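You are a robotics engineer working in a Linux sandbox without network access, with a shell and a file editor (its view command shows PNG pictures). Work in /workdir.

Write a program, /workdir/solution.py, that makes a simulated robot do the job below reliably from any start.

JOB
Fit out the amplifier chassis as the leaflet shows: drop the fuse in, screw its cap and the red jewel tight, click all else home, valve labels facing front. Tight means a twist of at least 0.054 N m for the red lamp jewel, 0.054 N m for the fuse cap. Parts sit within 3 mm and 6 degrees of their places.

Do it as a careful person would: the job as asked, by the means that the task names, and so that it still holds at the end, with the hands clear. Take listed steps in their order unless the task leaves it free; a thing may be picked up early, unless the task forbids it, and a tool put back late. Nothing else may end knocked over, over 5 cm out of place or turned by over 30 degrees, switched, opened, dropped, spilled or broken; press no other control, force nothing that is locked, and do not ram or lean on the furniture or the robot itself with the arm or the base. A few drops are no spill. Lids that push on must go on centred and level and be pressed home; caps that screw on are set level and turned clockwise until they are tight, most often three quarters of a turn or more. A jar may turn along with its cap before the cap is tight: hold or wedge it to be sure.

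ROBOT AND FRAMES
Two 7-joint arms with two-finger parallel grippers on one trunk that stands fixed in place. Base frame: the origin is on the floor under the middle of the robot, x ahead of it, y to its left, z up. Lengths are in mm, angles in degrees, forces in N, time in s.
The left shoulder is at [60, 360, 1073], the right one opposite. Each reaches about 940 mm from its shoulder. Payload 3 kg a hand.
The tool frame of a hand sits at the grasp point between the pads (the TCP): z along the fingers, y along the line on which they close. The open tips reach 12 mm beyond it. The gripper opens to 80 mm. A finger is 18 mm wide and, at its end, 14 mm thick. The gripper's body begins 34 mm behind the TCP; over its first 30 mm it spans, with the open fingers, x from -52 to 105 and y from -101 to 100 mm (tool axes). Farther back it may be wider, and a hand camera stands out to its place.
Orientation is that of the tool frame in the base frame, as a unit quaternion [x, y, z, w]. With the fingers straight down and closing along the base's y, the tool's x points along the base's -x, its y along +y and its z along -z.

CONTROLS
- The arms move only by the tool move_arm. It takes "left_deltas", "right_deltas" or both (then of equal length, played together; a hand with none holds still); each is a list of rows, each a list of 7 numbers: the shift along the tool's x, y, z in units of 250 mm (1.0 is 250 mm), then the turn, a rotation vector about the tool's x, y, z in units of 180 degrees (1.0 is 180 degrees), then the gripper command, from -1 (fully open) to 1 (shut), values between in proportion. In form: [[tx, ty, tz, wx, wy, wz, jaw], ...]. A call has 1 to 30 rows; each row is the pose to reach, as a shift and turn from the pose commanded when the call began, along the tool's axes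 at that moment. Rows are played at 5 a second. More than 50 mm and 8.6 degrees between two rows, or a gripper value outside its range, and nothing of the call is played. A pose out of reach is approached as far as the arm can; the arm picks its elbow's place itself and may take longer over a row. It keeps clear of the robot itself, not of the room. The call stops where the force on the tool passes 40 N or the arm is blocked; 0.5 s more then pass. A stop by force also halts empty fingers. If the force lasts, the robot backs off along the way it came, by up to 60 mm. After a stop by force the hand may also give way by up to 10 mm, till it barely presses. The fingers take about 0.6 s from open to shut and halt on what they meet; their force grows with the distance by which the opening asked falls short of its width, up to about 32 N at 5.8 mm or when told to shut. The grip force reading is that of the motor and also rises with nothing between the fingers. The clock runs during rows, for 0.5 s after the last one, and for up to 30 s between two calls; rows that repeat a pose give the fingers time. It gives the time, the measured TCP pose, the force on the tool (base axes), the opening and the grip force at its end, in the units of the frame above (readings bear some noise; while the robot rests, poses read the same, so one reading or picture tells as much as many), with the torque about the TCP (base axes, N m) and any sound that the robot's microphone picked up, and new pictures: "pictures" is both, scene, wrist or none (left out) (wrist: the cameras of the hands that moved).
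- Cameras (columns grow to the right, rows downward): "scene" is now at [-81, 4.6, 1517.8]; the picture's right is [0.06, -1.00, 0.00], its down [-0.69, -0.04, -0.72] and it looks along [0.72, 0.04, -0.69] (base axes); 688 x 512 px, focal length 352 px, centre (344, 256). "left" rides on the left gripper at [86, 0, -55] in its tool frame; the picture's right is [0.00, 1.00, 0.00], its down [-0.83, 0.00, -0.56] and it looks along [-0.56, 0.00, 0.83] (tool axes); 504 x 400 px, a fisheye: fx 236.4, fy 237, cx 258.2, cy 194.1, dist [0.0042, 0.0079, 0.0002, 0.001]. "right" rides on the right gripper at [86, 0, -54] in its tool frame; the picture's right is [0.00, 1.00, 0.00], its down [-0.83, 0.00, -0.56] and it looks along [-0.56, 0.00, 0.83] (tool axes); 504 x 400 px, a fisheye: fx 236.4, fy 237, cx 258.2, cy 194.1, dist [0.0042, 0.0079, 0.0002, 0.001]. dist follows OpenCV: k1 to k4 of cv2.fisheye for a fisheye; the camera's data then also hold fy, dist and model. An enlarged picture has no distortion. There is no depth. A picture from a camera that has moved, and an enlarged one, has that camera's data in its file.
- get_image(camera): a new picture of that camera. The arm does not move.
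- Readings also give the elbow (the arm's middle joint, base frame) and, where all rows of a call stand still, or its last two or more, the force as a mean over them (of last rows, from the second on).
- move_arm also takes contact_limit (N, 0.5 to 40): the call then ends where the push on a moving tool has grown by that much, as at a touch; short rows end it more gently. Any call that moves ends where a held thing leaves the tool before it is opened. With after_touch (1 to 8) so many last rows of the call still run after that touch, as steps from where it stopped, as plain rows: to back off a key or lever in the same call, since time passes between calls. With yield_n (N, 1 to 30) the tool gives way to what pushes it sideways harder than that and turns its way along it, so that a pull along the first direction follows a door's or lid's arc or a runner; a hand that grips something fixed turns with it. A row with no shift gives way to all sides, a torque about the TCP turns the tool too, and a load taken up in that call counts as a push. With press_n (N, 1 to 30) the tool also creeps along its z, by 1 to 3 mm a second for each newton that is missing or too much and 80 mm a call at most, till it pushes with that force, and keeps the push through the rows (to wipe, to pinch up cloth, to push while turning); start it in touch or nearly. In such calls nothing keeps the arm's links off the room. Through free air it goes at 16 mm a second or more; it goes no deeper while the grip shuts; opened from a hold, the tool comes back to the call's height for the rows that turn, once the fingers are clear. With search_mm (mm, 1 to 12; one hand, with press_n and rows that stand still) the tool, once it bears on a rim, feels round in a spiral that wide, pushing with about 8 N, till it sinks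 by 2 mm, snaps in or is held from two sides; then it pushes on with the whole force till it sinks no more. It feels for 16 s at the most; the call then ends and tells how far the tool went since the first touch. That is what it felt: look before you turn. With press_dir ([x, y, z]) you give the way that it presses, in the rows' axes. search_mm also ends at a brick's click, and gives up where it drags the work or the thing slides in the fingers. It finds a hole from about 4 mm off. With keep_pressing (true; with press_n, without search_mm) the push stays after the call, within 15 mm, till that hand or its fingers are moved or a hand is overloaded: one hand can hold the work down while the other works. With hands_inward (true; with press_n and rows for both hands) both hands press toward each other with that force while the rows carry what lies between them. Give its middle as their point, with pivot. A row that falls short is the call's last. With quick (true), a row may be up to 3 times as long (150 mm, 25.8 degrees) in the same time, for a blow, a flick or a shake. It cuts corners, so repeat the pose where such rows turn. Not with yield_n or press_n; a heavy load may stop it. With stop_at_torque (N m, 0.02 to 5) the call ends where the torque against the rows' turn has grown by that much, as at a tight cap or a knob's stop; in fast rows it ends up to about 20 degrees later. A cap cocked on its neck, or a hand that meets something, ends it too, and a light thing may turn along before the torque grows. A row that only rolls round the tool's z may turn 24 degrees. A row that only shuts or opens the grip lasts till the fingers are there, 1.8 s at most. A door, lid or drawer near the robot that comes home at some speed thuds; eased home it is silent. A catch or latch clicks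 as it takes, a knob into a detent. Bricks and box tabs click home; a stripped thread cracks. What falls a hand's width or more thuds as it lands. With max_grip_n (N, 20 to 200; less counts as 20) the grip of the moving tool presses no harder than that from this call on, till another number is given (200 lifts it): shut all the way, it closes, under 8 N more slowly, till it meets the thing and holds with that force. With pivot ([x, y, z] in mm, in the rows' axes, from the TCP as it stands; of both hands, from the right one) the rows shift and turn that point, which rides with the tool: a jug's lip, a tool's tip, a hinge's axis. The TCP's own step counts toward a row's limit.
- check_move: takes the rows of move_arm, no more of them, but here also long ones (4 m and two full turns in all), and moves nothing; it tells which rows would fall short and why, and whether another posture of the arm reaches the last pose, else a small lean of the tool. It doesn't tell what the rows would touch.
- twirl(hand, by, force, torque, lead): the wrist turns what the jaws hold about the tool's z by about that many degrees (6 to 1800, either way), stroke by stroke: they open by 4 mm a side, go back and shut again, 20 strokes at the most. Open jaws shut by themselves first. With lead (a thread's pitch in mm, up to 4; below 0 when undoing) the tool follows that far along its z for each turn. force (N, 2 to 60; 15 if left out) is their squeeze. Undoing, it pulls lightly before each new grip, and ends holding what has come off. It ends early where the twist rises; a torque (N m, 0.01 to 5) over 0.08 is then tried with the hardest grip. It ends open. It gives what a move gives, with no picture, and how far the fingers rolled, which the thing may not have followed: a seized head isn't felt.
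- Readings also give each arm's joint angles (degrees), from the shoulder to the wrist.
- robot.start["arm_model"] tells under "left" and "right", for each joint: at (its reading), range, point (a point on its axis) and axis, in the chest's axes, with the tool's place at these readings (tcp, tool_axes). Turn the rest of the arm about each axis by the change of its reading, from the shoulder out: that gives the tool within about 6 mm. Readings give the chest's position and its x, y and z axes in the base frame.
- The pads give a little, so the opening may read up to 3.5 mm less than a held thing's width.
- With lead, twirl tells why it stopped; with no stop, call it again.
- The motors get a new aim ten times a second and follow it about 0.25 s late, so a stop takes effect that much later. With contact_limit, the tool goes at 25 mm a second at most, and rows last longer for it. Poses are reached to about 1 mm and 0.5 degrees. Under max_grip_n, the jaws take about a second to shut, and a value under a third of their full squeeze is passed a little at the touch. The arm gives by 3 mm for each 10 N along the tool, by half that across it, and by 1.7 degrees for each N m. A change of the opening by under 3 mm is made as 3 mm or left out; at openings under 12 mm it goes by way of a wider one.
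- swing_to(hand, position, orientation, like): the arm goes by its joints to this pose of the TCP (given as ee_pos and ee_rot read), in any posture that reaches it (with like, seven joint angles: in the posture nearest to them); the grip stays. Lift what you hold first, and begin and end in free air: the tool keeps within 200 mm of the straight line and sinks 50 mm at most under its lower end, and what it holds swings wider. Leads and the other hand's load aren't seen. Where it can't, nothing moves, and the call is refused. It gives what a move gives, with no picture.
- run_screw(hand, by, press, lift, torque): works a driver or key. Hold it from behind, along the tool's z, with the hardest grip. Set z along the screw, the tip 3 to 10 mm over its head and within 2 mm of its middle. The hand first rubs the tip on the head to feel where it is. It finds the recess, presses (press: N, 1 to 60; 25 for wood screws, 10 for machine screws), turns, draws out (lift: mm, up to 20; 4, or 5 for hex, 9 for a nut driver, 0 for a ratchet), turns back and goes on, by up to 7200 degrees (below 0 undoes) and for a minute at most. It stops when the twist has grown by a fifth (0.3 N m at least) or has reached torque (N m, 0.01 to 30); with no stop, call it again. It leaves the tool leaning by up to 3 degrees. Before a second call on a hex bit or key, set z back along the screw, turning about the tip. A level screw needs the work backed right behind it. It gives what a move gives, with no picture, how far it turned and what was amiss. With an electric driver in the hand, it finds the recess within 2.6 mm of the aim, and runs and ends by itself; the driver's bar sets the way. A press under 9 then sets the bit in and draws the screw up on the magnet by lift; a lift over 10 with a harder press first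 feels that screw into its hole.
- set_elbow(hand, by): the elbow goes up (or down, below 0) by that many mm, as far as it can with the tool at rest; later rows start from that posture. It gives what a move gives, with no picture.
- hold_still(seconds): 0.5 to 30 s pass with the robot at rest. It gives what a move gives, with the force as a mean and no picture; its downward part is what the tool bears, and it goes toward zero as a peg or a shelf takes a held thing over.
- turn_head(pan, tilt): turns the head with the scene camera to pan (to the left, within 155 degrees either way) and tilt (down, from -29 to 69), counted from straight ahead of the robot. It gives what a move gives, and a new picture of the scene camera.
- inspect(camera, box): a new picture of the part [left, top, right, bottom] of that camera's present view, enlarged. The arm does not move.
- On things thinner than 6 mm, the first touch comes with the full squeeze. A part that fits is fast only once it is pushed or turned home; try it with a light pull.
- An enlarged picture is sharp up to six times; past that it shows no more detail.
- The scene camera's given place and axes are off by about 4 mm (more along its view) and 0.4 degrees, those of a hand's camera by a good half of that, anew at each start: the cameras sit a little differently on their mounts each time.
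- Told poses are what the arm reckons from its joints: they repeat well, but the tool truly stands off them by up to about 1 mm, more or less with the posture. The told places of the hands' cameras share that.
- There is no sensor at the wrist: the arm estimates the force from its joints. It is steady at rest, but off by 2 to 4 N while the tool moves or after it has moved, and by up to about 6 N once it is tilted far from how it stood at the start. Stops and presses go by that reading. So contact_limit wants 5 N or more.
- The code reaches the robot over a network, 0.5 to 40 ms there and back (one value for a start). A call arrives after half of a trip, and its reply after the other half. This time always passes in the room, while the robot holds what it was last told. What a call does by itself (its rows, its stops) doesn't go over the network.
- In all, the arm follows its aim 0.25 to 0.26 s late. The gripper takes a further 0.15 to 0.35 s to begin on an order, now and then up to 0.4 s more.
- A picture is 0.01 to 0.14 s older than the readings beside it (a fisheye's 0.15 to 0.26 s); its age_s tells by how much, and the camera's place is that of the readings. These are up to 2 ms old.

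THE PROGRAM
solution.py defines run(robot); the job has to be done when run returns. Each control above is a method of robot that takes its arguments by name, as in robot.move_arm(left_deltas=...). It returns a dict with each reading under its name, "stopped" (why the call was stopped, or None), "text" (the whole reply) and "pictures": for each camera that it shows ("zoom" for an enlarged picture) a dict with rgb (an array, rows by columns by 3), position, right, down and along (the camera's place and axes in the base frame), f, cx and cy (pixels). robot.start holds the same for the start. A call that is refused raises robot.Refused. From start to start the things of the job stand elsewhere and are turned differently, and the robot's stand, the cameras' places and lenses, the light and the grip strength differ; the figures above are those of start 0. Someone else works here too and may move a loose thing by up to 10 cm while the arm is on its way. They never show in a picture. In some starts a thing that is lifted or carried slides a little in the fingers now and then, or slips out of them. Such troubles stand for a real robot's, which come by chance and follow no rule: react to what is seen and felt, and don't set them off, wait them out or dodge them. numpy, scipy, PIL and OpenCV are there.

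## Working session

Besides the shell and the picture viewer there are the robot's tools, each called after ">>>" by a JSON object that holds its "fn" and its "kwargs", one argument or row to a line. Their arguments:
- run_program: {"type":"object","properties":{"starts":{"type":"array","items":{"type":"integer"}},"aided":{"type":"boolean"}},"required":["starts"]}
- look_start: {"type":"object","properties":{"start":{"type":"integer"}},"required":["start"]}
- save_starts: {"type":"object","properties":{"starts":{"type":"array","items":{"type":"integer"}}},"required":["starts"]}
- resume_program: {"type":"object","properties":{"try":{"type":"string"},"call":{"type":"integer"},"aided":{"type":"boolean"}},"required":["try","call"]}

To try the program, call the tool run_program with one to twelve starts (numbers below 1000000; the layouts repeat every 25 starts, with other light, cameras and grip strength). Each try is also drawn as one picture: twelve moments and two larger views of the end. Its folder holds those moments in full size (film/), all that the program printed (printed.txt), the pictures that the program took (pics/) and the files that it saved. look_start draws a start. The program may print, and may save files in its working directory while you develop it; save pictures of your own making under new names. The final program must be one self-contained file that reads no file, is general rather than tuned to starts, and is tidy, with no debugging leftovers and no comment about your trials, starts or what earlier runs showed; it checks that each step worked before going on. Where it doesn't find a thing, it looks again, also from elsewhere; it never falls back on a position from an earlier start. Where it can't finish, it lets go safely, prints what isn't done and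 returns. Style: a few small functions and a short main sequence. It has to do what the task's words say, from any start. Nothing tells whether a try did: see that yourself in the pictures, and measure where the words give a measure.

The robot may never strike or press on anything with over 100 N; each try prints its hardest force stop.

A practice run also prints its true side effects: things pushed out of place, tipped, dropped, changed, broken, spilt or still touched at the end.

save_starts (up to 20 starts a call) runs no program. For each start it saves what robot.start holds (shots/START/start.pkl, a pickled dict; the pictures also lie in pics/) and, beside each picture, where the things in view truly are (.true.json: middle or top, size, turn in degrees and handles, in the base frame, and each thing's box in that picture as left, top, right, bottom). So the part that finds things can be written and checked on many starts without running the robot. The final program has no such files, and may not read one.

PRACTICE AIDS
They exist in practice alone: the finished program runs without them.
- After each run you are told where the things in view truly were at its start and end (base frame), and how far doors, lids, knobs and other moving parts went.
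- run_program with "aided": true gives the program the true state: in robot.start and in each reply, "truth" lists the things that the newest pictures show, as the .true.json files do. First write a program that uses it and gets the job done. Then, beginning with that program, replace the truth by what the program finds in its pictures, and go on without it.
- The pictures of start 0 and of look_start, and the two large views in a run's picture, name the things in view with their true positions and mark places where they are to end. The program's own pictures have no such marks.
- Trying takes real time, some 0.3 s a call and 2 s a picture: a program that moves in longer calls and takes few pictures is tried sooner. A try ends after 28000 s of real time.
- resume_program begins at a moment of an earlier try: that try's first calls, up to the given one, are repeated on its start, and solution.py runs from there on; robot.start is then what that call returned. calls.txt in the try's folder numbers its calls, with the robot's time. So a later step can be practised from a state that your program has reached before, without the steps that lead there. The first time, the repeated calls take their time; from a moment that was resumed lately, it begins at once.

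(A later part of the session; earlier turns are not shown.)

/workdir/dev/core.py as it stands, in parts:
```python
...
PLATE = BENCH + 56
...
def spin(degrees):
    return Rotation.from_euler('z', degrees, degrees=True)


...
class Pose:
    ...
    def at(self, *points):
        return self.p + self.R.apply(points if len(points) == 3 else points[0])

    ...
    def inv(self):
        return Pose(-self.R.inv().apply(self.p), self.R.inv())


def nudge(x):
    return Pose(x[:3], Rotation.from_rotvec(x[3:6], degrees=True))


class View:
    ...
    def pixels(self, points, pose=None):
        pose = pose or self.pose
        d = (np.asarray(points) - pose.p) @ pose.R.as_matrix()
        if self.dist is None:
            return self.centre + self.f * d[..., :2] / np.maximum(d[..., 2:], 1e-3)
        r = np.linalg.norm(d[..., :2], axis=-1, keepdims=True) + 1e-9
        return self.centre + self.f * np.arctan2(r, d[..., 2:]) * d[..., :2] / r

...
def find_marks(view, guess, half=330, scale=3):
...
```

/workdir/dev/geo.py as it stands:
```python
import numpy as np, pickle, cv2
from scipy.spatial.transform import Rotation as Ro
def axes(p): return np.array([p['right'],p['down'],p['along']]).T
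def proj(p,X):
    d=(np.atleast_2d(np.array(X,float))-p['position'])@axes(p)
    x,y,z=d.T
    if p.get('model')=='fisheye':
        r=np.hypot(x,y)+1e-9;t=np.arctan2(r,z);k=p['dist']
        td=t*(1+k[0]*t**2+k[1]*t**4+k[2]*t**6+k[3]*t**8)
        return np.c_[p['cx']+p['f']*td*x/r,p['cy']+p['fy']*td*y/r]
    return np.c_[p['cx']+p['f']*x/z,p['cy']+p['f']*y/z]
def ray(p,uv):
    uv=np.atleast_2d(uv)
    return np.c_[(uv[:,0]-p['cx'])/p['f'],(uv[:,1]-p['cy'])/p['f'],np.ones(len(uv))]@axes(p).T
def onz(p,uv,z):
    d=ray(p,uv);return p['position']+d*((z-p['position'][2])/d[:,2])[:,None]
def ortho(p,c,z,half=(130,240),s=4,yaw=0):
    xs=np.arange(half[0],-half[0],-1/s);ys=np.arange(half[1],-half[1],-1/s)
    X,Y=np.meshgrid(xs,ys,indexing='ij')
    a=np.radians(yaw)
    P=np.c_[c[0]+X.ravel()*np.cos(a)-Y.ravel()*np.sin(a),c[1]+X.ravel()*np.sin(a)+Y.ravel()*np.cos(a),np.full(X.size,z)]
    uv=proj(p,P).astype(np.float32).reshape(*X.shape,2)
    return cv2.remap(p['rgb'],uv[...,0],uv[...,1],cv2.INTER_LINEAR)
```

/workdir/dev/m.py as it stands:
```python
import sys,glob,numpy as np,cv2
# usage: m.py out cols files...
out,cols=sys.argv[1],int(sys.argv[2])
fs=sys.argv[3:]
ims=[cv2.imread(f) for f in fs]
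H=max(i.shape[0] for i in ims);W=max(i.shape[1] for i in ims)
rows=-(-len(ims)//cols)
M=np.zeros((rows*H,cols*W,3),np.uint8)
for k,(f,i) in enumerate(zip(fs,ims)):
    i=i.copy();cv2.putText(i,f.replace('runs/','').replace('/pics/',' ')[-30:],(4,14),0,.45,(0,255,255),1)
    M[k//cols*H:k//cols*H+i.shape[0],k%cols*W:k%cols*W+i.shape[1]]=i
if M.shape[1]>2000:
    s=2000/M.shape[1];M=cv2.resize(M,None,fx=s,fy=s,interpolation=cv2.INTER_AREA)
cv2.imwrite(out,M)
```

```bash
cd /workdir; cat runs/010_start16/notes.txt | cut -c1-220
```

```text
#1    > get_image taken
#3    > get_image taken
#9 scene [926.47 158.31 796] 0.17
#13 calib left -75 ([920.84 165.22 796] 14)
#15 calib left 0 ([918.42 167.46 796] 27)
#17 calib left 75 ([919.31 169.64 796] 28)
#17 fix [0.92 -0 2.93 -0.27 -0.1 0.41 -6.86 8.57 -0.43] res 0.74
#17 [919.61 166.88 796] -0.26
#22 grip [5.6] 2 [42]
#23    > move_arm stopped in row 6 (left hand): the held thing left the tool; the commanded pose is now the measured one
#23 pull [-38.76 0 0] stopped in row 6 (left hand): the held thing left the tool; the commanded pose is now the measured one [-29.32 0.4 -0.51] [0.3 -0.3 0.2] [0]
#27 chassis [917.16 166.76 796] 0.39 26
#32 grip [5.6] 1 [41.7]
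#33    > move_arm stopped in row 6 (left hand): the held thing left the tool; the commanded pose is now the measured one
#33 pull [-39.76 0.11 0] stopped in row 6 (left hand): the held thing left the tool; the commanded pose is now the measured one [-32 0.43 -0.06] [0.7 0.6 0.6] [0]
#37 chassis [912.12 166.77 796] 1.27 27
#42 grip [13.8] 11 [42.4]
#43    > move_arm stopped in row 6 (left hand): the held thing left the tool; the commanded pose is now the measured one
#43 pull [-46.52 0.1 0] stopped in row 6 (left hand): the held thing left the tool; the commanded pose is now the measured one [-29.01 0.26 -0.2] [-0.3 0.2 -1.1] [0]
#47 chassis [910.54 166.67 796] 0.72 23
#52 grip [13.8] 10 [41.7]
#53    > move_arm stopped in row 5 (left hand): the held thing left the tool; the commanded pose is now the measured one
#53 pull [-42.29 0.21 0] stopped in row 5 (left hand): the held thing left the tool; the commanded pose is now the measured one [-16.51 0.77 8.42] [-1.7 -1.5 -1] [0]
#57 chassis [909.44 166.31 796] 0.54 27
#62 grip [5.6] 0 [42.4]
#63    > move_arm stopped in row 6 (left hand): the held thing left the tool; the commanded pose is now the measured one
#63 pull [-40.93 0.57 0] stopped in row 6 (left hand): the held thing left the tool; the commanded pose is now the measured one [-28.8 0.37 0.3] [-0.3 -0.7 -1] [0]
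#67 chassis [906.26 166.44 796] 1.15 27
#72 grip [14] 9 [42.3]
#73    > move_arm stopped in row 6 (left hand): the held thing left the tool; the commanded pose is now the measured one
#73 pull [-45.63 0.43 0] stopped in row 6 (left hand): the held thing left the tool; the commanded pose is now the measured one [-31.58 0.35 -1.16] [-0.8 -0.1 -0.4] [0]
#77 chassis [903.86 165 796] 0.43 21
#82 grip [5.6] 0 [41.7]
#83    > move_arm stopped in row 6 (left hand): the held thing left the tool; the commanded pose is now the measured one
#83 pull [-40.04 1.87 0] stopped in row 6 (left hand): the held thing left the tool; the commanded pose is now the measured one [-30.36 1.43 0] [1.4 -0.2 -0.7] [0]
#87 chassis [899.26 165.97 796] 1.48 27
#92 grip [14] 8 [42.1]
#93    > move_arm stopped in row 6 (left hand): the held thing left the tool; the commanded pose is now the measured one
#93 pull [-48.12 0.9 0] stopped in row 6 (left hand): the held thing left the tool; the commanded pose is now the measured one [-28.37 0.63 -0.94] [-0.2 0.5 -1.5] [0]
#97 chassis [897.72 164.67 796] 1.08 19
#99 calib left -75 ([897.71 165.1 796] 22)
#101 calib left 0 ([897.96 165.63 796] 28)
#103 calib left 75 ([897.79 165.11 796] 27)
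#103 fix [0.68 -0.54 2.94 -0.38 -0.01 0.12 0.46 0.99 0.37] res 0.68
#103 [898.18 165.66 796] 1.45 ({'name': 'amplifier chassis', 'centre': [898.0, 168.0, 803.0], 'size': [420.0, 210.0, 127.0], 'yaw': -89.0, 'tilt': 0, 'foot_top_z': [740.0, 867.0]})
#110 calib right -75 None
#112 calib right 0 ([899.69 169.61 796] 23)
#114 calib right 75 ([897.88 171.93 796] 23)
#114 fix [2.03 -0.1 4.74 -0.1 -0.04 -0.07 -0.75 3.98 0.11] res 0.29
#114 [897.43 169.64 796] 1.56
```

```bash
cd /workdir; cat > dev/load.py <<'E'
import pickle,glob,cv2,re
def load(run):
    L=pickle.load(open(f'{run}/log.pkl','rb'))
    files=[f for f in sorted(glob.glob(f'{run}/pics/*.png'),key=lambda f:(int(f.split('/')[-1].split('_')[0]),f)) if '/000_' not in f]
    out=[];last={};k=0
    for n,name,kw,rec in L:
        if 'left_ee_pos' in rec: last=rec
        for c in sorted(rec['pictures']):
            p=dict(rec['pictures'][c]);p['file']=files[k];k+=1
            assert c in p['file'],(c,p['file'])
            out.append(dict(n=n,cam=kw.get('camera',c),kind=c,pic=p,state=last,truth=rec.get('truth')))
    return out
def rgb(e):
    p=dict(e['pic']);p['rgb']=cv2.imread(p['file'])[...,::-1];return p
E
cat > dev/t2.py <<'E'
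import sys;sys.path.insert(0,'dev')
from core import *
from load import *
np.set_printoptions(precision=2,suppress=True,linewidth=200)
E=load('runs/010_start16')
for ns,ch in (((13,15,17),(920,167)),((99,101,103),(898,166)),((110,112,114),(898,166))):
    chassis=Pose([*ch,PLATE],spin(0));S=[]
    for e in E:
        if e['n'] in ns:
            v=View(rgb(e));f=find_marks(v,chassis)
            side=e['cam'];tool=Pose(e['state'][side+'_ee_pos'],Rotation.from_quat(e['state'][side+'_ee_rot']))
            if f:
                S.append((v,*f,tool))
                r=least_squares(lambda x:(v.pixels(f[0].at(f[1]),v.told*nudge(x))-f[2]).ravel()/v.f*1500,np.zeros(6),loss='soft_l1')
                print(e['n'],tool.p,tool.R.as_euler('ZYZ',degrees=True),'mount',(tool.inv()*v.told).p,'pnp',r.x,np.median(abs(r.fun)).round(2),v.f)
    placed=lambda x:Pose(chassis.p+[x[6],x[7],0],chassis.R*spin(x[8]))
    def misfit(x):
        er=[]
        for v,_,m,px,tool in S:
            T=Pose(tool.p,Rotation.from_rotvec([x[9],x[10],0],degrees=True)*tool.R)
            er.append((v.pixels(placed(x).at(m),T*tool.inv()*v.told*nudge(x))-px).ravel()/v.f*1500)
        return np.concatenate(er+[x[:3]/2,x[3:6]/.25,x[9:]/.3])
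    r=least_squares(misfit,np.zeros(11),loss='soft_l1');print(r.x,placed(r.x).p,np.median(abs(r.fun)))
E
python3 dev/t2.py;  python3 dev/m.py dev/a.png 3 $(ls runs/010_start16/pics/*zoom.png | tail -6)
```

```text
13 [816.9 239.7 965.8] [ -0.65 179.59 -66.73] mount [ 87.21  -0.95 -56.14] pnp [-2.25 -2.2   1.6  -0.44  0.39  0.08] 0.67 184.2
15 [816.9 239.1 966.1] [148.96 179.74 157.91] mount [ 85.43  -1.47 -55.95] pnp [-0.69 -1.41  2.04 -0.27  0.2   0.09] 0.38 379.0
17 [817.4 239.5 966.1] [-132.08  179.89  -47.92] mount [ 83.63   0.23 -56.01] pnp [-0.24 -2.06  1.57 -0.33  0.13  0.13] 0.45 274.0
[ 0.87  0.19  3.07 -0.21 -0.09  0.39 -0.1  -0.26 -0.23 -0.06 -0.09] [919.9  166.74 796.  ] 0.627402819777442
99 [816.7 239.7 966.1] [ 32.88 179.89 -32.88] mount [ 87.13  -0.95 -56.15] pnp [-1.46 -2.35  1.73 -0.46  0.28  0.04] 0.29 186.9
101 [816.9 240.7 966.2] [ 40.58 179.84  49.42] mount [ 85.37  -1.42 -56.36] pnp [-0.5  -1.61  2.04 -0.28  0.15  0.09] 0.43 345.4
103 [817.3 240.4 965.8] [-87.   179.68  -3.  ] mount [ 83.86  -0.12 -56.27] pnp [-0.41 -2.31  1.85 -0.38  0.14  0.1 ] 0.39 272.7
[ 0.89 -0.8   2.97 -0.44 -0.05  0.08  0.15 -0.17  1.44  0.06 -0.  ] [898.15 165.83 796.  ] 0.685207266508777
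112 [672.1  96.6 966.1] [108.36 179.89  71.64] mount [ 85.11   1.37 -55.95] pnp [ 0.52  1.22  6.25 -0.16 -0.   -0.05] 0.25 503.4
114 [671.7  97.6 966.3] [-109.09  179.89  -70.91] mount [ 86.37   0.91 -55.66] pnp [ 4.74 -0.18  3.19  0.06 -0.24 -0.04] 0.55 306.5
[ 1.69  0.25  4.38 -0.09 -0.   -0.04 -0.58  3.46  1.54 -0.04  0.08] [897.42 169.46 796.  ] 0.2801946407612995
```

View /workdir/dev/a.png

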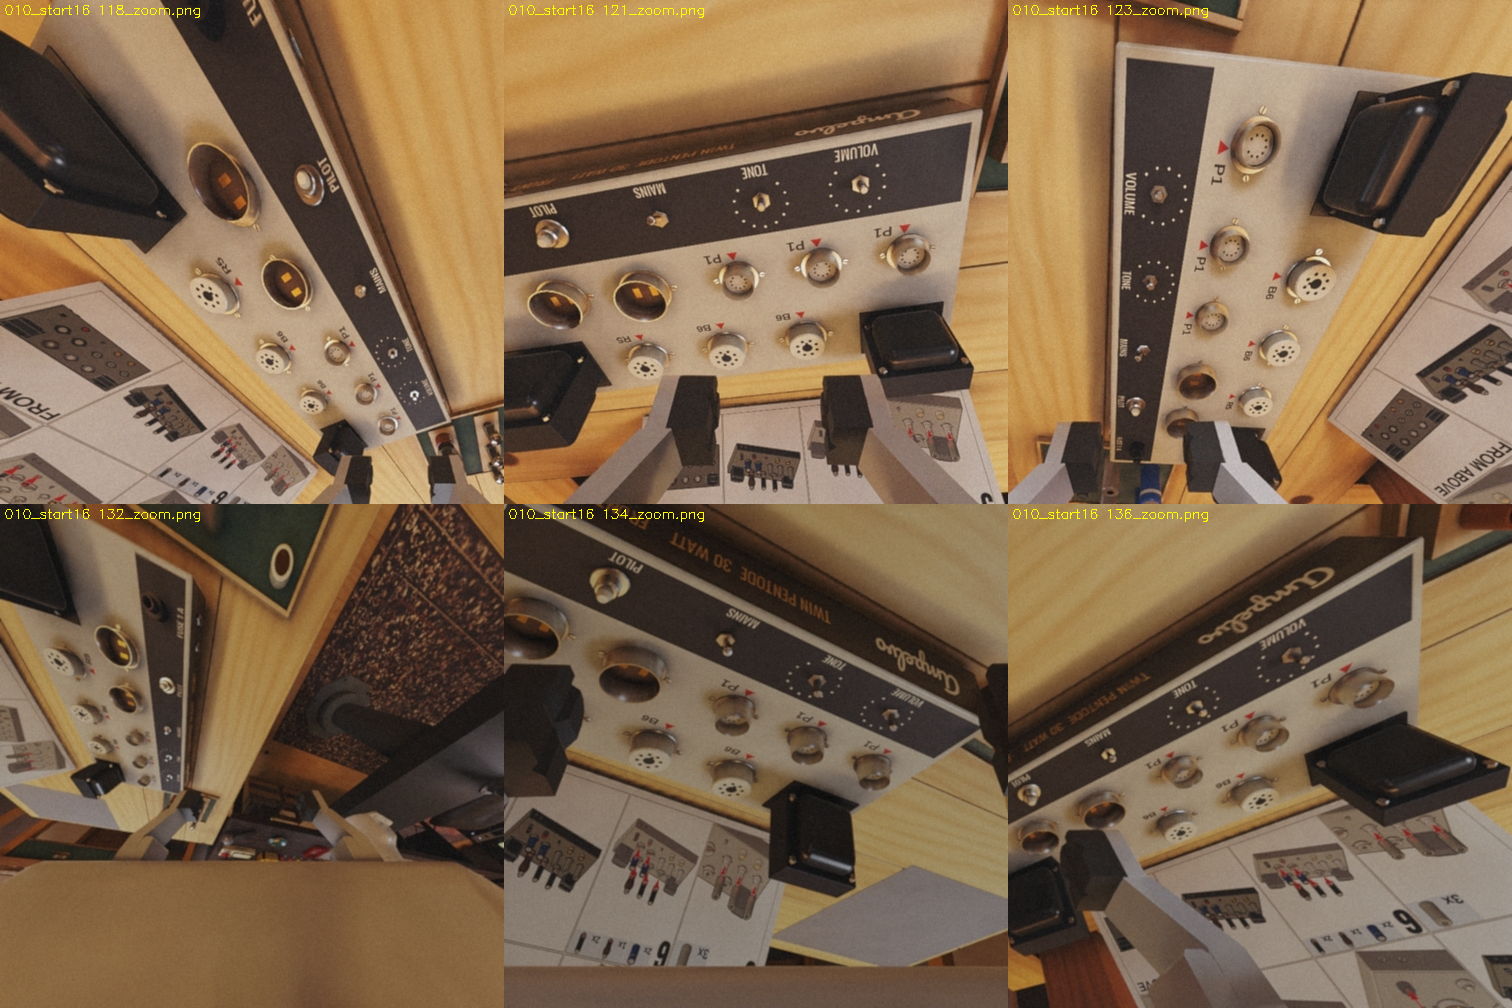

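```bash
cd /workdir; ls; ls dev; wc -l dev/*.py; cat dev/core.py
```

```text
dev
pics
runs
shots
solution.py
start0
a.png
b.png
ba.pkl
ba0.py
ba1.py
ba2.py
ba3.py
coarse.py
core.py
devtail.py
e2.py
e3.py
explore1.py
geo.py
hand.py
lib0.py
load.py
m.py
m0.png
m18.png
m9.png
mont.py
o.py
t1.py
t2.py
tab.py
   20 dev/ba0.py
   52 dev/ba1.py
   32 dev/ba2.py
   31 dev/ba3.py
   25 dev/coarse.py
  127 dev/core.py
   32 dev/devtail.py
   14 dev/e2.py
   23 dev/e3.py
   44 dev/explore1.py
   23 dev/geo.py
  132 dev/hand.py
   57 dev/lib0.py
   14 dev/load.py
   14 dev/m.py
   20 dev/mont.py
   11 dev/o.py
   12 dev/t1.py
   23 dev/t2.py
   26 dev/tab.py
  732 total
import cv2
import numpy as np
from scipy.optimize import least_squares
from scipy.spatial.transform import Rotation

UP = np.array([0.0, 0.0, 1.0])
BENCH = 740.0
PLATE = BENCH + 56
SHOULDER = {'left': np.array([60.0, 360, 1073]), 'right': np.array([60.0, -360, 1073])}

TRIANGLES = np.array([(-32.65, 165.45), (-32.65, 101.45), (-32.65, 37.4), (35.4, 80.75), (35.4, 9.8), (35.4, -65.1)])
DOTS = np.array([(-69.9 + 18.15 * np.cos(a), y + 18.15 * np.sin(a))
                 for y in (133, 67) for a in np.radians(np.linspace(-131.25, 131.25, 11))])
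MARKS = np.c_[np.r_[TRIANGLES, DOTS], np.zeros(28)]


class Trouble(Exception):
    pass


def spin(degrees):
    return Rotation.from_euler('z', degrees, degrees=True)


def heading(v):
    return np.degrees(np.arctan2(v[1], v[0]))


def attitude(yaw, lean=0, roll=0):
    return Rotation.from_euler('ZYZ', [yaw, 180 - lean, roll], degrees=True)


class Pose:
    def __init__(self, p, R):
        self.p, self.R = np.array(p, float), R

    def at(self, *points):
        return self.p + self.R.apply(points if len(points) == 3 else points[0])

    def __mul__(self, other):
        return Pose(self.at(other.p), self.R * other.R)

    def __add__(self, shift):
        return Pose(self.p + shift, self.R)

    def inv(self):
        return Pose(-self.R.inv().apply(self.p), self.R.inv())


def nudge(x):
    return Pose(x[:3], Rotation.from_rotvec(x[3:6], degrees=True))


class View:
    def __init__(self, picture, fix=None):
        self.rgb = picture['rgb'].astype(np.float32)
        self.f, self.centre = picture['f'], np.array([picture['cx'], picture['cy']])
        self.dist = picture.get('dist')
        axes = np.array([picture[k] for k in ('right', 'down', 'along')]).T
        self.told = Pose(picture['position'], Rotation.from_matrix(axes))
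        self.pose = self.told * fix if fix else self.told

    def pixels(self, points, pose=None):
        pose = pose or self.pose
        d = (np.asarray(points) - pose.p) @ pose.R.as_matrix()
        if self.dist is None:
            return self.centre + self.f * d[..., :2] / np.maximum(d[..., 2:], 1e-3)
        r = np.linalg.norm(d[..., :2], axis=-1, keepdims=True) + 1e-9
        return self.centre + self.f * np.arctan2(r, d[..., 2:]) * d[..., :2] / r

    def plan(self, centre, half, scale):
        steps = np.arange(-half, half, 1 / scale)
        corners = np.array([(-1, -1, 0), (1, -1, 0), (1, 1, 0), (-1, 1, 0)]) * 10.0
        warp = cv2.getPerspectiveTransform(np.float32((corners[:, :2] + half) * scale),
                                           np.float32(self.pixels(centre + corners)))
        return cv2.warpPerspective(self.rgb, warp, (len(steps),) * 2, flags=cv2.INTER_LINEAR | cv2.WARP_INVERSE_MAP,
                                   borderMode=cv2.BORDER_REPLICATE)


def spots(value, reach, least, areas, scale):
    size = int(reach * scale) | 1
    rise = cv2.morphologyEx(cv2.GaussianBlur(value, (0, 0), 0.3 * scale), cv2.MORPH_TOPHAT, np.ones((size, size)))
    peak = cv2.dilate(rise, np.ones((size, size)))
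    mask = (rise > peak / 2) & (peak > least)
    _, _, stats, centres = cv2.connectedComponentsWithStats(mask.astype(np.uint8))
    w, h, area = (stats[:, 2:] / [scale, scale, scale ** 2]).T
    return centres[(area > areas[0]) & (area < areas[1]) & (np.maximum(w / h, h / w) < 1.5)] / scale


def find_marks(view, guess, half=330, scale=3):
    plan = view.plan(guess.p, half, scale)
    red, green = plan[..., 0], plan[..., 1]
    origin = guess.p[:2] - half
    seen = [origin + spots((red - green) / (red + green + 20), 12, 0.15, (17, 42), scale),
            origin + spots(np.log(plan.mean(2) + 10), 5, 0.35, (1.5, 9), scale)]
    seen = [s @ [1, 1j] for s in seen]
    model = MARKS[:, :2] @ [1, 1j]

    def match(shift, turn, within):
        pairs = []
        for k, m in enumerate(shift + turn * model):
            near = seen[k >= len(TRIANGLES)]
            if len(near) and abs(near - m).min() < within:
                pairs.append((k, near[abs(near - m).argmin()]))
        return pairs

    facing = np.exp(1j * np.radians(heading(guess.R.apply([1, 0, 0]))))
    tries = [(complex(*guess.p[:2]), facing)]
    for a in seen[0]:
        for b in seen[0]:
            for i in range(len(TRIANGLES)):
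                for j in range(i):
                    turn = (a - b) / (model[i] - model[j])
                    if abs(abs(turn) - 1) < 0.04 and abs(np.angle(turn / facing)) < 0.7:
                        turn /= abs(turn)
                        tries.append(((a + b - turn * (model[i] + model[j])) / 2, turn))
    pairs = max((match(*t, 2.5) for t in tries), key=lambda pairs: sum(4 if k < 6 else 1 for k, _ in pairs))
    for within in (2.0, 1.2, None):
        if sum(4 if k < 6 else 1 for k, _ in pairs) < 12:
            return None
        index, points = map(np.array, zip(*pairs))
        turn = np.exp(1j * np.angle(np.vdot(model[index] - model[index].mean(), points - points.mean())))
        shift = points.mean() - turn * model[index].mean()
        if within:
            pairs = match(shift, turn, within)
    pose = Pose([shift.real, shift.imag, PLATE], spin(np.angle(turn, deg=True)))
    return pose, MARKS[index], view.pixels(np.c_[points.real, points.imag, np.full(len(points), PLATE)])
```

```bash
cd /workdir; cat dev/hand.py dev/e3.py dev/devtail.py dev/load.py dev/m.py
```

```text
class Hand:
    def __init__(self, robot, side):
        self.robot, self.side = robot, side
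        self.reply = robot.get_image(camera=side)
        self.lens = View(self.reply['pictures'][side])
        self.reply = robot.hold_still(seconds=0.5)
        self.mount = self.pose.inv() * self.lens.told
        self.fix = nudge(np.zeros(6))
        self.opening = 80.0

    def read(self, name):
        return np.array(self.reply[f'{self.side}_{name}'], float)

    @property
    def pose(self):
        return Pose(self.read('ee_pos'), Rotation.from_quat(self.read('ee_rot')))

    def play(self, steps, **options):
        rows = [[*(s.p / 250), *(s.R.as_rotvec() / np.pi), 1 - self.opening / 40] for s in steps]
        self.reply = self.robot.move_arm(**{f'{self.side}_deltas': np.array(rows).tolist()}, **options)
        return self.reply['stopped']

    def move(self, goal, pace=40, rest=0, **options):
        for _ in range(8):
            way = self.pose.inv() * goal
            turn = way.R.as_rotvec()
            count = int(max(np.linalg.norm(way.p) / pace, np.degrees(way.R.magnitude()) / 8)) + 1
            shares = [k / count for k in range(1, min(count, 26) + 1) if np.linalg.norm(way.p) * k / count < 245]
            last = len(shares) == count
            steps = [Pose(way.p * s, Rotation.from_rotvec(turn * s)) for s in shares + [1] * (rest * last)]
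            stopped = self.play(steps, **options)
            if stopped or last:
                return stopped

    def settle(self, goal, **options):
        stopped = self.move(goal, rest=2, **options)
        for _ in range(2):
            miss = self.pose.inv() * goal
            if stopped or (np.linalg.norm(miss.p) < 0.35 and miss.R.magnitude() < 0.004):
                break
            stopped = self.move(goal, rest=2)
        return stopped

    def grip(self, opening):
        self.opening = float(np.clip(opening, 0, 80))
        self.play([nudge(np.zeros(6))] * 3)
        return self.read('opening')

    def look(self, point, width):
        camera = self.pose * self.mount
        half = np.clip(self.lens.f * width / 2 / np.linalg.norm(point - camera.p), 42, 150)
        u, v = np.clip(self.lens.pixels(point, camera), half, np.array(self.lens.rgb.shape[1::-1]) - half)
        reply = self.robot.inspect(camera=self.side, box=[int(c) for c in (u - half, v - half, u + half, v + half)])
        self.truth = reply.get('truth')
        return View(reply['pictures']['zoom'], self.fix)

    def stretch(self, pose):
        z = pose.R.apply(UP)
        arm = pose.p - 207 * z - SHOULDER[self.side]
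        return np.hypot(arm @ z, np.linalg.norm(np.cross(arm, z)) - 88)

    def bearing(self, point):
        return heading(point - SHOULDER[self.side])

    def lean_for(self, point, most=708):
        for lean in range(60):
            if self.stretch(Pose(point, attitude(self.bearing(point), lean))) < most:
                return lean
        return 60


def calibrate(hand, chassis):
    above = chassis.at(-40, 70, 170)
    while hand.lean_for(above, 690):
        above += spin(hand.bearing(above)).apply([-10, 0, 0])
    sights = []
    for roll in (-75, 0, 75):
        hand.move(Pose(above, attitude(hand.bearing(above), 0, roll)), rest=4)
        view = hand.look(chassis.at(-25, 60, 0), 300)
        found = find_marks(view, chassis)
        note('calib', hand.side, roll, found and (found[0].p, len(found[1])))
        if found:
            sights.append((view, *found))

    def placed(x):
        return Pose(chassis.p + [x[6], x[7], 0], chassis.R * spin(x[8]))

    def misfit(x):
        errors = [(view.pixels(placed(x).at(marks), view.told * nudge(x)) - pixels).ravel() / view.f * 1500
                  for view, _, marks, pixels in sights]
        return np.concatenate(errors + [x[:3] / 2, x[3:6] / 0.25])

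    fit = least_squares(misfit, np.zeros(9), loss='soft_l1')
    note('fix', fit.x, 'res', np.median(abs(fit.fun)))
    hand.fix = nudge(fit.x)
    return placed(fit.x)


def yaw_of(pose):
    return heading(pose.R.apply([1, 0, 0]))


def draw_closer(hand, chassis, goal_x):
    y0 = chassis.p[1]
    for _ in range(8):
        left = chassis.p[0] - goal_x
        if left < 5:
            break
        yaw = yaw_of(chassis)
        post, width = ((-75, -85), 12) if yaw > 0.7 else ((-72, 68), 6)
        spot = chassis.at(*post, 17)
        lean = hand.lean_for(spot + 30 * UP, 704)
        spot[2] = PLATE + 3.5 + 12 * np.cos(np.radians(lean)) + 9 * np.sin(np.radians(lean))
        grasp = Pose(spot, attitude(hand.bearing(spot), lean))
        hand.opening = 30
        hand.move(grasp + 30 * UP)
        hand.settle(grasp)
        note('grip', hand.grip(0), lean, hand.read('grip_force'))
        stroke = min(left + 5, (abs(yaw) + 4) / 0.13)
        pull = np.array([-stroke - 6, np.clip(y0 - chassis.p[1], -8, 8), 0])
        note('pull', pull, hand.move(hand.pose + pull, pace=6, rest=1), hand.pose.p - spot, hand.read('wrist_force'), hand.read('opening'))
        hand.move(hand.pose + hand.read('wrist_force') * 0.25)
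        hand.grip(30)
        hand.move(hand.pose + 70 * UP, rest=2)
        view = hand.look(chassis.at(-50, 70, 0), 300)
        found = find_marks(view, chassis)
        if found:
            chassis = found[0]
        note('chassis', chassis.p, yaw_of(chassis), found and len(found[1]))
    return chassis

def park(hand):
    hand.opening = 80
    hand.move(Pose([450, 600 if hand.side == 'left' else -400, 1080], attitude(0)))

def run(robot):
    L, R = Hand(robot, 'left'), Hand(robot, 'right')
    park(L); park(R)
    scene = View(robot.turn_head(pan=10, tilt=38)['pictures']['scene'])
    guess = Pose([860, 200, PLATE], spin(0))
    u, v = scene.pixels(guess.p)
    z = robot.inspect(camera='scene', box=[int(u-85), int(v-63), int(u+85), int(v+63)])
    chassis = find_marks(View(z['pictures']['zoom']), guess)[0]
    note('scene', chassis.p, yaw_of(chassis))
    chassis = calibrate(L, chassis)
    note(chassis.p, yaw_of(chassis))
    chassis = draw_closer(L, chassis, max(735, chassis.p[0] - 190))
    chassis = calibrate(L, chassis)
    note(chassis.p, yaw_of(chassis), [t for t in L.truth if 'fier chassis' in t['name']])
    park(L)
    chassis = calibrate(R, chassis)
    note(chassis.p, yaw_of(chassis))
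    park(R)


import pickle as _pk
_LOG = []
_out = open('notes.txt', 'w')
def _fmt(a):
    if isinstance(a, np.ndarray): return '[' + ' '.join(f'{v:.2f}'.rstrip('0').rstrip('.') for v in a.ravel()) + ']'
    if isinstance(a, (float, np.floating)): return f'{a:.2f}'
    if isinstance(a, Pose): return _fmt(a.p) + _fmt(a.R.as_euler('ZYZ', degrees=True))
    if isinstance(a, (tuple, list)): return '(' + ' '.join(map(_fmt, a)) + ')'
    return str(a)
_calls = [0]
def note(*a):
    _out.write(f'#{_calls[0]} ' + ' '.join(map(_fmt, a)) + '\n'); _out.flush()
class _Spy:
    def __init__(s, robot): s._r = robot; s.start = robot.start; s.Refused = robot.Refused
    def __getattr__(s, name):
        f = getattr(s._r, name)
        def call(**kw):
            r = f(**kw); _calls[0] += 1
            extra = [l for l in r['text'].split('\n') if not l.startswith(('left_', 'right_', 'chest', 'head', 'time_s', 'left joints', 'right joints')) and 'times; it has' not in l]
            if extra and name != 'check_move': note('   >', name, ' | '.join(extra)[:400])
            rec = {k: v for k, v in r.items() if k not in ('pictures', 'text')}
            rec['pictures'] = {c: {k: v for k, v in p.items() if k != 'rgb'} for c, p in (r.get('pictures') or {}).items()}
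            _LOG.append((_calls[0], name, {k: v for k, v in kw.items() if 'deltas' not in k}, rec))
            return r
        return call
_run = run
def run(robot):
    import warnings; warnings.simplefilter('ignore')
    try: _run(_Spy(robot))
    finally: _pk.dump(_LOG, open('log.pkl', 'wb'))
import pickle,glob,cv2,re
def load(run):
    L=pickle.load(open(f'{run}/log.pkl','rb'))
    files=[f for f in sorted(glob.glob(f'{run}/pics/*.png'),key=lambda f:(int(f.split('/')[-1].split('_')[0]),f)) if '/000_' not in f]
    out=[];last={};k=0
    for n,name,kw,rec in L:
        if 'left_ee_pos' in rec: last=rec
        for c in sorted(rec['pictures']):
            p=dict(rec['pictures'][c]);p['file']=files[k];k+=1
            assert c in p['file'],(c,p['file'])
            out.append(dict(n=n,cam=kw.get('camera',c),kind=c,pic=p,state=last,truth=rec.get('truth')))
    return out
def rgb(e):
    p=dict(e['pic']);p['rgb']=cv2.imread(p['file'])[...,::-1];return p
import sys,glob,numpy as np,cv2
# usage: m.py out cols files...
out,cols=sys.argv[1],int(sys.argv[2])
fs=sys.argv[3:]
ims=[cv2.imread(f) for f in fs]
H=max(i.shape[0] for i in ims);W=max(i.shape[1] for i in ims)
rows=-(-len(ims)//cols)
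M=np.zeros((rows*H,cols*W,3),np.uint8)
for k,(f,i) in enumerate(zip(fs,ims)):
    i=i.copy();cv2.putText(i,f.replace('runs/','').replace('/pics/',' ')[-30:],(4,14),0,.45,(0,255,255),1)
    M[k//cols*H:k//cols*H+i.shape[0],k%cols*W:k%cols*W+i.shape[1]]=i
if M.shape[1]>2000:
    s=2000/M.shape[1];M=cv2.resize(M,None,fx=s,fy=s,interpolation=cv2.INTER_AREA)
cv2.imwrite(out,M)
```

```bash
cd /workdir; ls runs; ls runs/* | head -80; ls start0 start0/pics pics | head -40; cat dev/t2.py; cat dev/coarse.py
```

```text
003_start0
004_start0
004_start12
004_start6
005_start12
006_start7
007_start7
008_start7
009_start7
010_start16
runs/003_start0:
calls.txt
film
film.png
pics
printed.txt
solution.py

runs/004_start0:
calls.txt
film
film.png
pics
printed.txt
solution.py

runs/004_start12:
calls.txt
film
film.png
pics
printed.txt
solution.py

runs/004_start6:
calls.txt
film
film.png
pics
printed.txt
solution.py

runs/005_start12:
pics

runs/006_start7:
calls.txt
film
film.png
log.pkl
pics
printed.txt
solution.py

runs/007_start7:
film
film.png
pics
printed.txt
solution.py

runs/008_start7:
calls.txt
film
film.png
log.pkl
pics
printed.txt
solution.py

runs/009_start7:
calls.txt
film
film.png
log.pkl
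pics
printed.txt
solution.py

runs/010_start16:
calls.txt
film
film.png
log.pkl
notes.txt
pics
printed.txt
solution.py
pics:

start0:
pics

start0/pics:
000_left.json
000_left.png
000_right.json
000_right.png
000_scene.json
000_scene.png
import sys;sys.path.insert(0,'dev')
from core import *
from load import *
np.set_printoptions(precision=2,suppress=True,linewidth=200)
E=load('runs/010_start16')
for ns,ch in (((13,15,17),(920,167)),((99,101,103),(898,166)),((110,112,114),(898,166))):
    chassis=Pose([*ch,PLATE],spin(0));S=[]
    for e in E:
        if e['n'] in ns:
            v=View(rgb(e));f=find_marks(v,chassis)
            side=e['cam'];tool=Pose(e['state'][side+'_ee_pos'],Rotation.from_quat(e['state'][side+'_ee_rot']))
            if f:
                S.append((v,*f,tool))
                r=least_squares(lambda x:(v.pixels(f[0].at(f[1]),v.told*nudge(x))-f[2]).ravel()/v.f*1500,np.zeros(6),loss='soft_l1')
                print(e['n'],tool.p,tool.R.as_euler('ZYZ',degrees=True),'mount',(tool.inv()*v.told).p,'pnp',r.x,np.median(abs(r.fun)).round(2),v.f)
    placed=lambda x:Pose(chassis.p+[x[6],x[7],0],chassis.R*spin(x[8]))
    def misfit(x):
        er=[]
        for v,_,m,px,tool in S:
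            T=Pose(tool.p,Rotation.from_rotvec([x[9],x[10],0],degrees=True)*tool.R)
            er.append((v.pixels(placed(x).at(m),T*tool.inv()*v.told*nudge(x))-px).ravel()/v.f*1500)
        return np.concatenate(er+[x[:3]/2,x[3:6]/.25,x[9:]/.3])
    r=least_squares(misfit,np.zeros(11),loss='soft_l1');print(r.x,placed(r.x).p,np.median(abs(r.fun)))
import sys;sys.path.insert(0,'dev')
from geo import *
import json
from scipy.ndimage import map_coordinates
pts=[];w=[]
for y in np.linspace(-195,195,27):
    pts+=[(-55,y,0),(-88,y,0),(-36,y,0),(-102,y,-12),(-102,y,-42),(-135,y,-56)];w+=[-1,-1,1,-1,-1,1]
for y in np.linspace(-100,110,15): pts+=[(20,y,0),(90,y,0)];w+=[1,1]
for y in (-190,-150,-130,140,165,190):
    for z in (15,45): pts.append((38,y,z));w.append(-1)
for x in (-95,-80,-65,-50):
    for y in (-222,222): pts.append((x,y,0));w.append(1)
pts=np.array(pts,float);w=np.array(w,float);w-=w.mean()
for s in range(25):
    d=pickle.load(open(f'shots/{s}/start.pkl','rb'));p=d['pictures']['scene']
    g=np.log(p['rgb'].astype(np.float32).mean(2)+10)
    best=(-9,)
    X,Y=np.meshgrid(np.arange(720,1000,4.),np.arange(80,340,5.));T=np.c_[X.ravel(),Y.ravel(),np.full(X.size,796)]
    for yaw in range(-12,13,2):
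        P=Ro.from_euler('z',yaw,degrees=True).apply(pts)[None]+T[:,None]
        uv=proj(p,P.reshape(-1,3));v=map_coordinates(g,uv.T[::-1],order=1).reshape(len(T),-1)
        v-=v.mean(1,keepdims=True);sc=v@w/np.linalg.norm(v,axis=1)/np.linalg.norm(w)
        k=sc.argmax()
        if sc[k]>best[0]:best=(sc[k],T[k],yaw)
    print(s,round(best[0],2),best[1][:2],best[2])
```

View /workdir/start0/pics/000_scene.png

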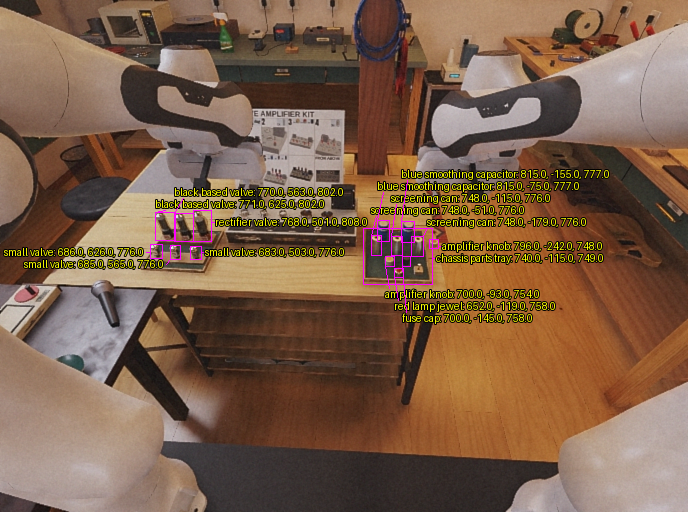

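```bash
cd /workdir; ls runs/010_start16/pics runs/009_start7/pics runs/004_start0/pics | grep png | tr '\n' ' '; cat runs/010_start16/notes.txt | cut -c1-250; cat runs/010_start16/printed.txt | head -30; python3 dev/t2.py
```

```text
000_left.png 000_right.png 000_scene.png 003_scene.png 004_zoom.png 005_zoom.png 006_zoom.png 007_zoom.png 008_zoom.png 010_left.png 011_zoom.png 012_zoom.png 013_zoom.png 014_zoom.png 000_left.png 000_right.png 000_scene.png 028_zoom.png 031_zoom.png 000_left.png 000_right.png 000_scene.png 001_left.png 003_right.png 009_scene.png 010_zoom.png 015_zoom.png 017_zoom.png 020_zoom.png 032_zoom.png 044_zoom.png 056_zoom.png 068_zoom.png 080_zoom.png 092_zoom.png 104_zoom.png 116_zoom.png 118_zoom.png 121_zoom.png 123_zoom.png 132_zoom.png 134_zoom.png 136_zoom.png #1    > get_image taken
#3    > get_image taken
#9 scene [926.47 158.31 796] 0.17
#13 calib left -75 ([920.84 165.22 796] 14)
#15 calib left 0 ([918.42 167.46 796] 27)
#17 calib left 75 ([919.31 169.64 796] 28)
#17 fix [0.92 -0 2.93 -0.27 -0.1 0.41 -6.86 8.57 -0.43] res 0.74
#17 [919.61 166.88 796] -0.26
#22 grip [5.6] 2 [42]
#23    > move_arm stopped in row 6 (left hand): the held thing left the tool; the commanded pose is now the measured one
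#23 pull [-38.76 0 0] stopped in row 6 (left hand): the held thing left the tool; the commanded pose is now the measured one [-29.32 0.4 -0.51] [0.3 -0.3 0.2] [0]
#27 chassis [917.16 166.76 796] 0.39 26
#32 grip [5.6] 1 [41.7]
#33    > move_arm stopped in row 6 (left hand): the held thing left the tool; the commanded pose is now the measured one
#33 pull [-39.76 0.11 0] stopped in row 6 (left hand): the held thing left the tool; the commanded pose is now the measured one [-32 0.43 -0.06] [0.7 0.6 0.6] [0]
#37 chassis [912.12 166.77 796] 1.27 27
#42 grip [13.8] 11 [42.4]
#43    > move_arm stopped in row 6 (left hand): the held thing left the tool; the commanded pose is now the measured one
#43 pull [-46.52 0.1 0] stopped in row 6 (left hand): the held thing left the tool; the commanded pose is now the measured one [-29.01 0.26 -0.2] [-0.3 0.2 -1.1] [0]
#47 chassis [910.54 166.67 796] 0.72 23
#52 grip [13.8] 10 [41.7]
#53    > move_arm stopped in row 5 (left hand): the held thing left the tool; the commanded pose is now the measured one
#53 pull [-42.29 0.21 0] stopped in row 5 (left hand): the held thing left the tool; the commanded pose is now the measured one [-16.51 0.77 8.42] [-1.7 -1.5 -1] [0]
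#57 chassis [909.44 166.31 796] 0.54 27
#62 grip [5.6] 0 [42.4]
#63    > move_arm stopped in row 6 (left hand): the held thing left the tool; the commanded pose is now the measured one
#63 pull [-40.93 0.57 0] stopped in row 6 (left hand): the held thing left the tool; the commanded pose is now the measured one [-28.8 0.37 0.3] [-0.3 -0.7 -1] [0]
#67 chassis [906.26 166.44 796] 1.15 27
#72 grip [14] 9 [42.3]
#73    > move_arm stopped in row 6 (left hand): the held thing left the tool; the commanded pose is now the measured one
#73 pull [-45.63 0.43 0] stopped in row 6 (left hand): the held thing left the tool; the commanded pose is now the measured one [-31.58 0.35 -1.16] [-0.8 -0.1 -0.4] [0]
#77 chassis [903.86 165 796] 0.43 21
#82 grip [5.6] 0 [41.7]
#83    > move_arm stopped in row 6 (left hand): the held thing left the tool; the commanded pose is now the measured one
#83 pull [-40.04 1.87 0] stopped in row 6 (left hand): the held thing left the tool; the commanded pose is now the measured one [-30.36 1.43 0] [1.4 -0.2 -0.7] [0]
#87 chassis [899.26 165.97 796] 1.48 27
#92 grip [14] 8 [42.1]
#93    > move_arm stopped in row 6 (left hand): the held thing left the tool; the commanded pose is now the measured one
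#93 pull [-48.12 0.9 0] stopped in row 6 (left hand): the held thing left the tool; the commanded pose is now the measured one [-28.37 0.63 -0.94] [-0.2 0.5 -1.5] [0]
#97 chassis [897.72 164.67 796] 1.08 19
#99 calib left -75 ([897.71 165.1 796] 22)
#101 calib left 0 ([897.96 165.63 796] 28)
#103 calib left 75 ([897.79 165.11 796] 27)
#103 fix [0.68 -0.54 2.94 -0.38 -0.01 0.12 0.46 0.99 0.37] res 0.68
#103 [898.18 165.66 796] 1.45 ({'name': 'amplifier chassis', 'centre': [898.0, 168.0, 803.0], 'size': [420.0, 210.0, 127.0], 'yaw': -89.0, 'tilt': 0, 'foot_top_z': [740.0, 867.0]})
#110 calib right -75 None
#112 calib right 0 ([899.69 169.61 796] 23)
#114 calib right 75 ([897.88 171.93 796] 23)
#114 fix [2.03 -0.1 4.74 -0.1 -0.04 -0.07 -0.75 3.98 0.11] res 0.29
#114 [897.43 169.64 796] 1.56
13 [816.9 239.7 965.8] [ -0.65 179.59 -66.73] mount [ 87.21  -0.95 -56.14] pnp [-2.25 -2.2   1.6  -0.44  0.39  0.08] 0.67 184.2
15 [816.9 239.1 966.1] [148.96 179.74 157.91] mount [ 85.43  -1.47 -55.95] pnp [-0.69 -1.41  2.04 -0.27  0.2   0.09] 0.38 379.0
17 [817.4 239.5 966.1] [-132.08  179.89  -47.92] mount [ 83.63   0.23 -56.01] pnp [-0.24 -2.06  1.57 -0.33  0.13  0.13] 0.45 274.0
[ 0.87  0.19  3.07 -0.21 -0.09  0.39 -0.1  -0.26 -0.23 -0.06 -0.09] [919.9  166.74 796.  ] 0.627402819777442
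99 [816.7 239.7 966.1] [ 32.88 179.89 -32.88] mount [ 87.13  -0.95 -56.15] pnp [-1.46 -2.35  1.73 -0.46  0.28  0.04] 0.29 186.9
101 [816.9 240.7 966.2] [ 40.58 179.84  49.42] mount [ 85.37  -1.42 -56.36] pnp [-0.5  -1.61  2.04 -0.28  0.15  0.09] 0.43 345.4
103 [817.3 240.4 965.8] [-87.   179.68  -3.  ] mount [ 83.86  -0.12 -56.27] pnp [-0.41 -2.31  1.85 -0.38  0.14  0.1 ] 0.39 272.7
[ 0.89 -0.8   2.97 -0.44 -0.05  0.08  0.15 -0.17  1.44  0.06 -0.  ] [898.15 165.83 796.  ] 0.685207266508777
112 [672.1  96.6 966.1] [108.36 179.89  71.64] mount [ 85.11   1.37 -55.95] pnp [ 0.52  1.22  6.25 -0.16 -0.   -0.05] 0.25 503.4
114 [671.7  97.6 966.3] [-109.09  179.89  -70.91] mount [ 86.37   0.91 -55.66] pnp [ 4.74 -0.18  3.19  0.06 -0.24 -0.04] 0.55 306.5
[ 1.69  0.25  4.38 -0.09 -0.   -0.04 -0.58  3.46  1.54 -0.04  0.08] [897.42 169.46 796.  ] 0.2801946407612995
```

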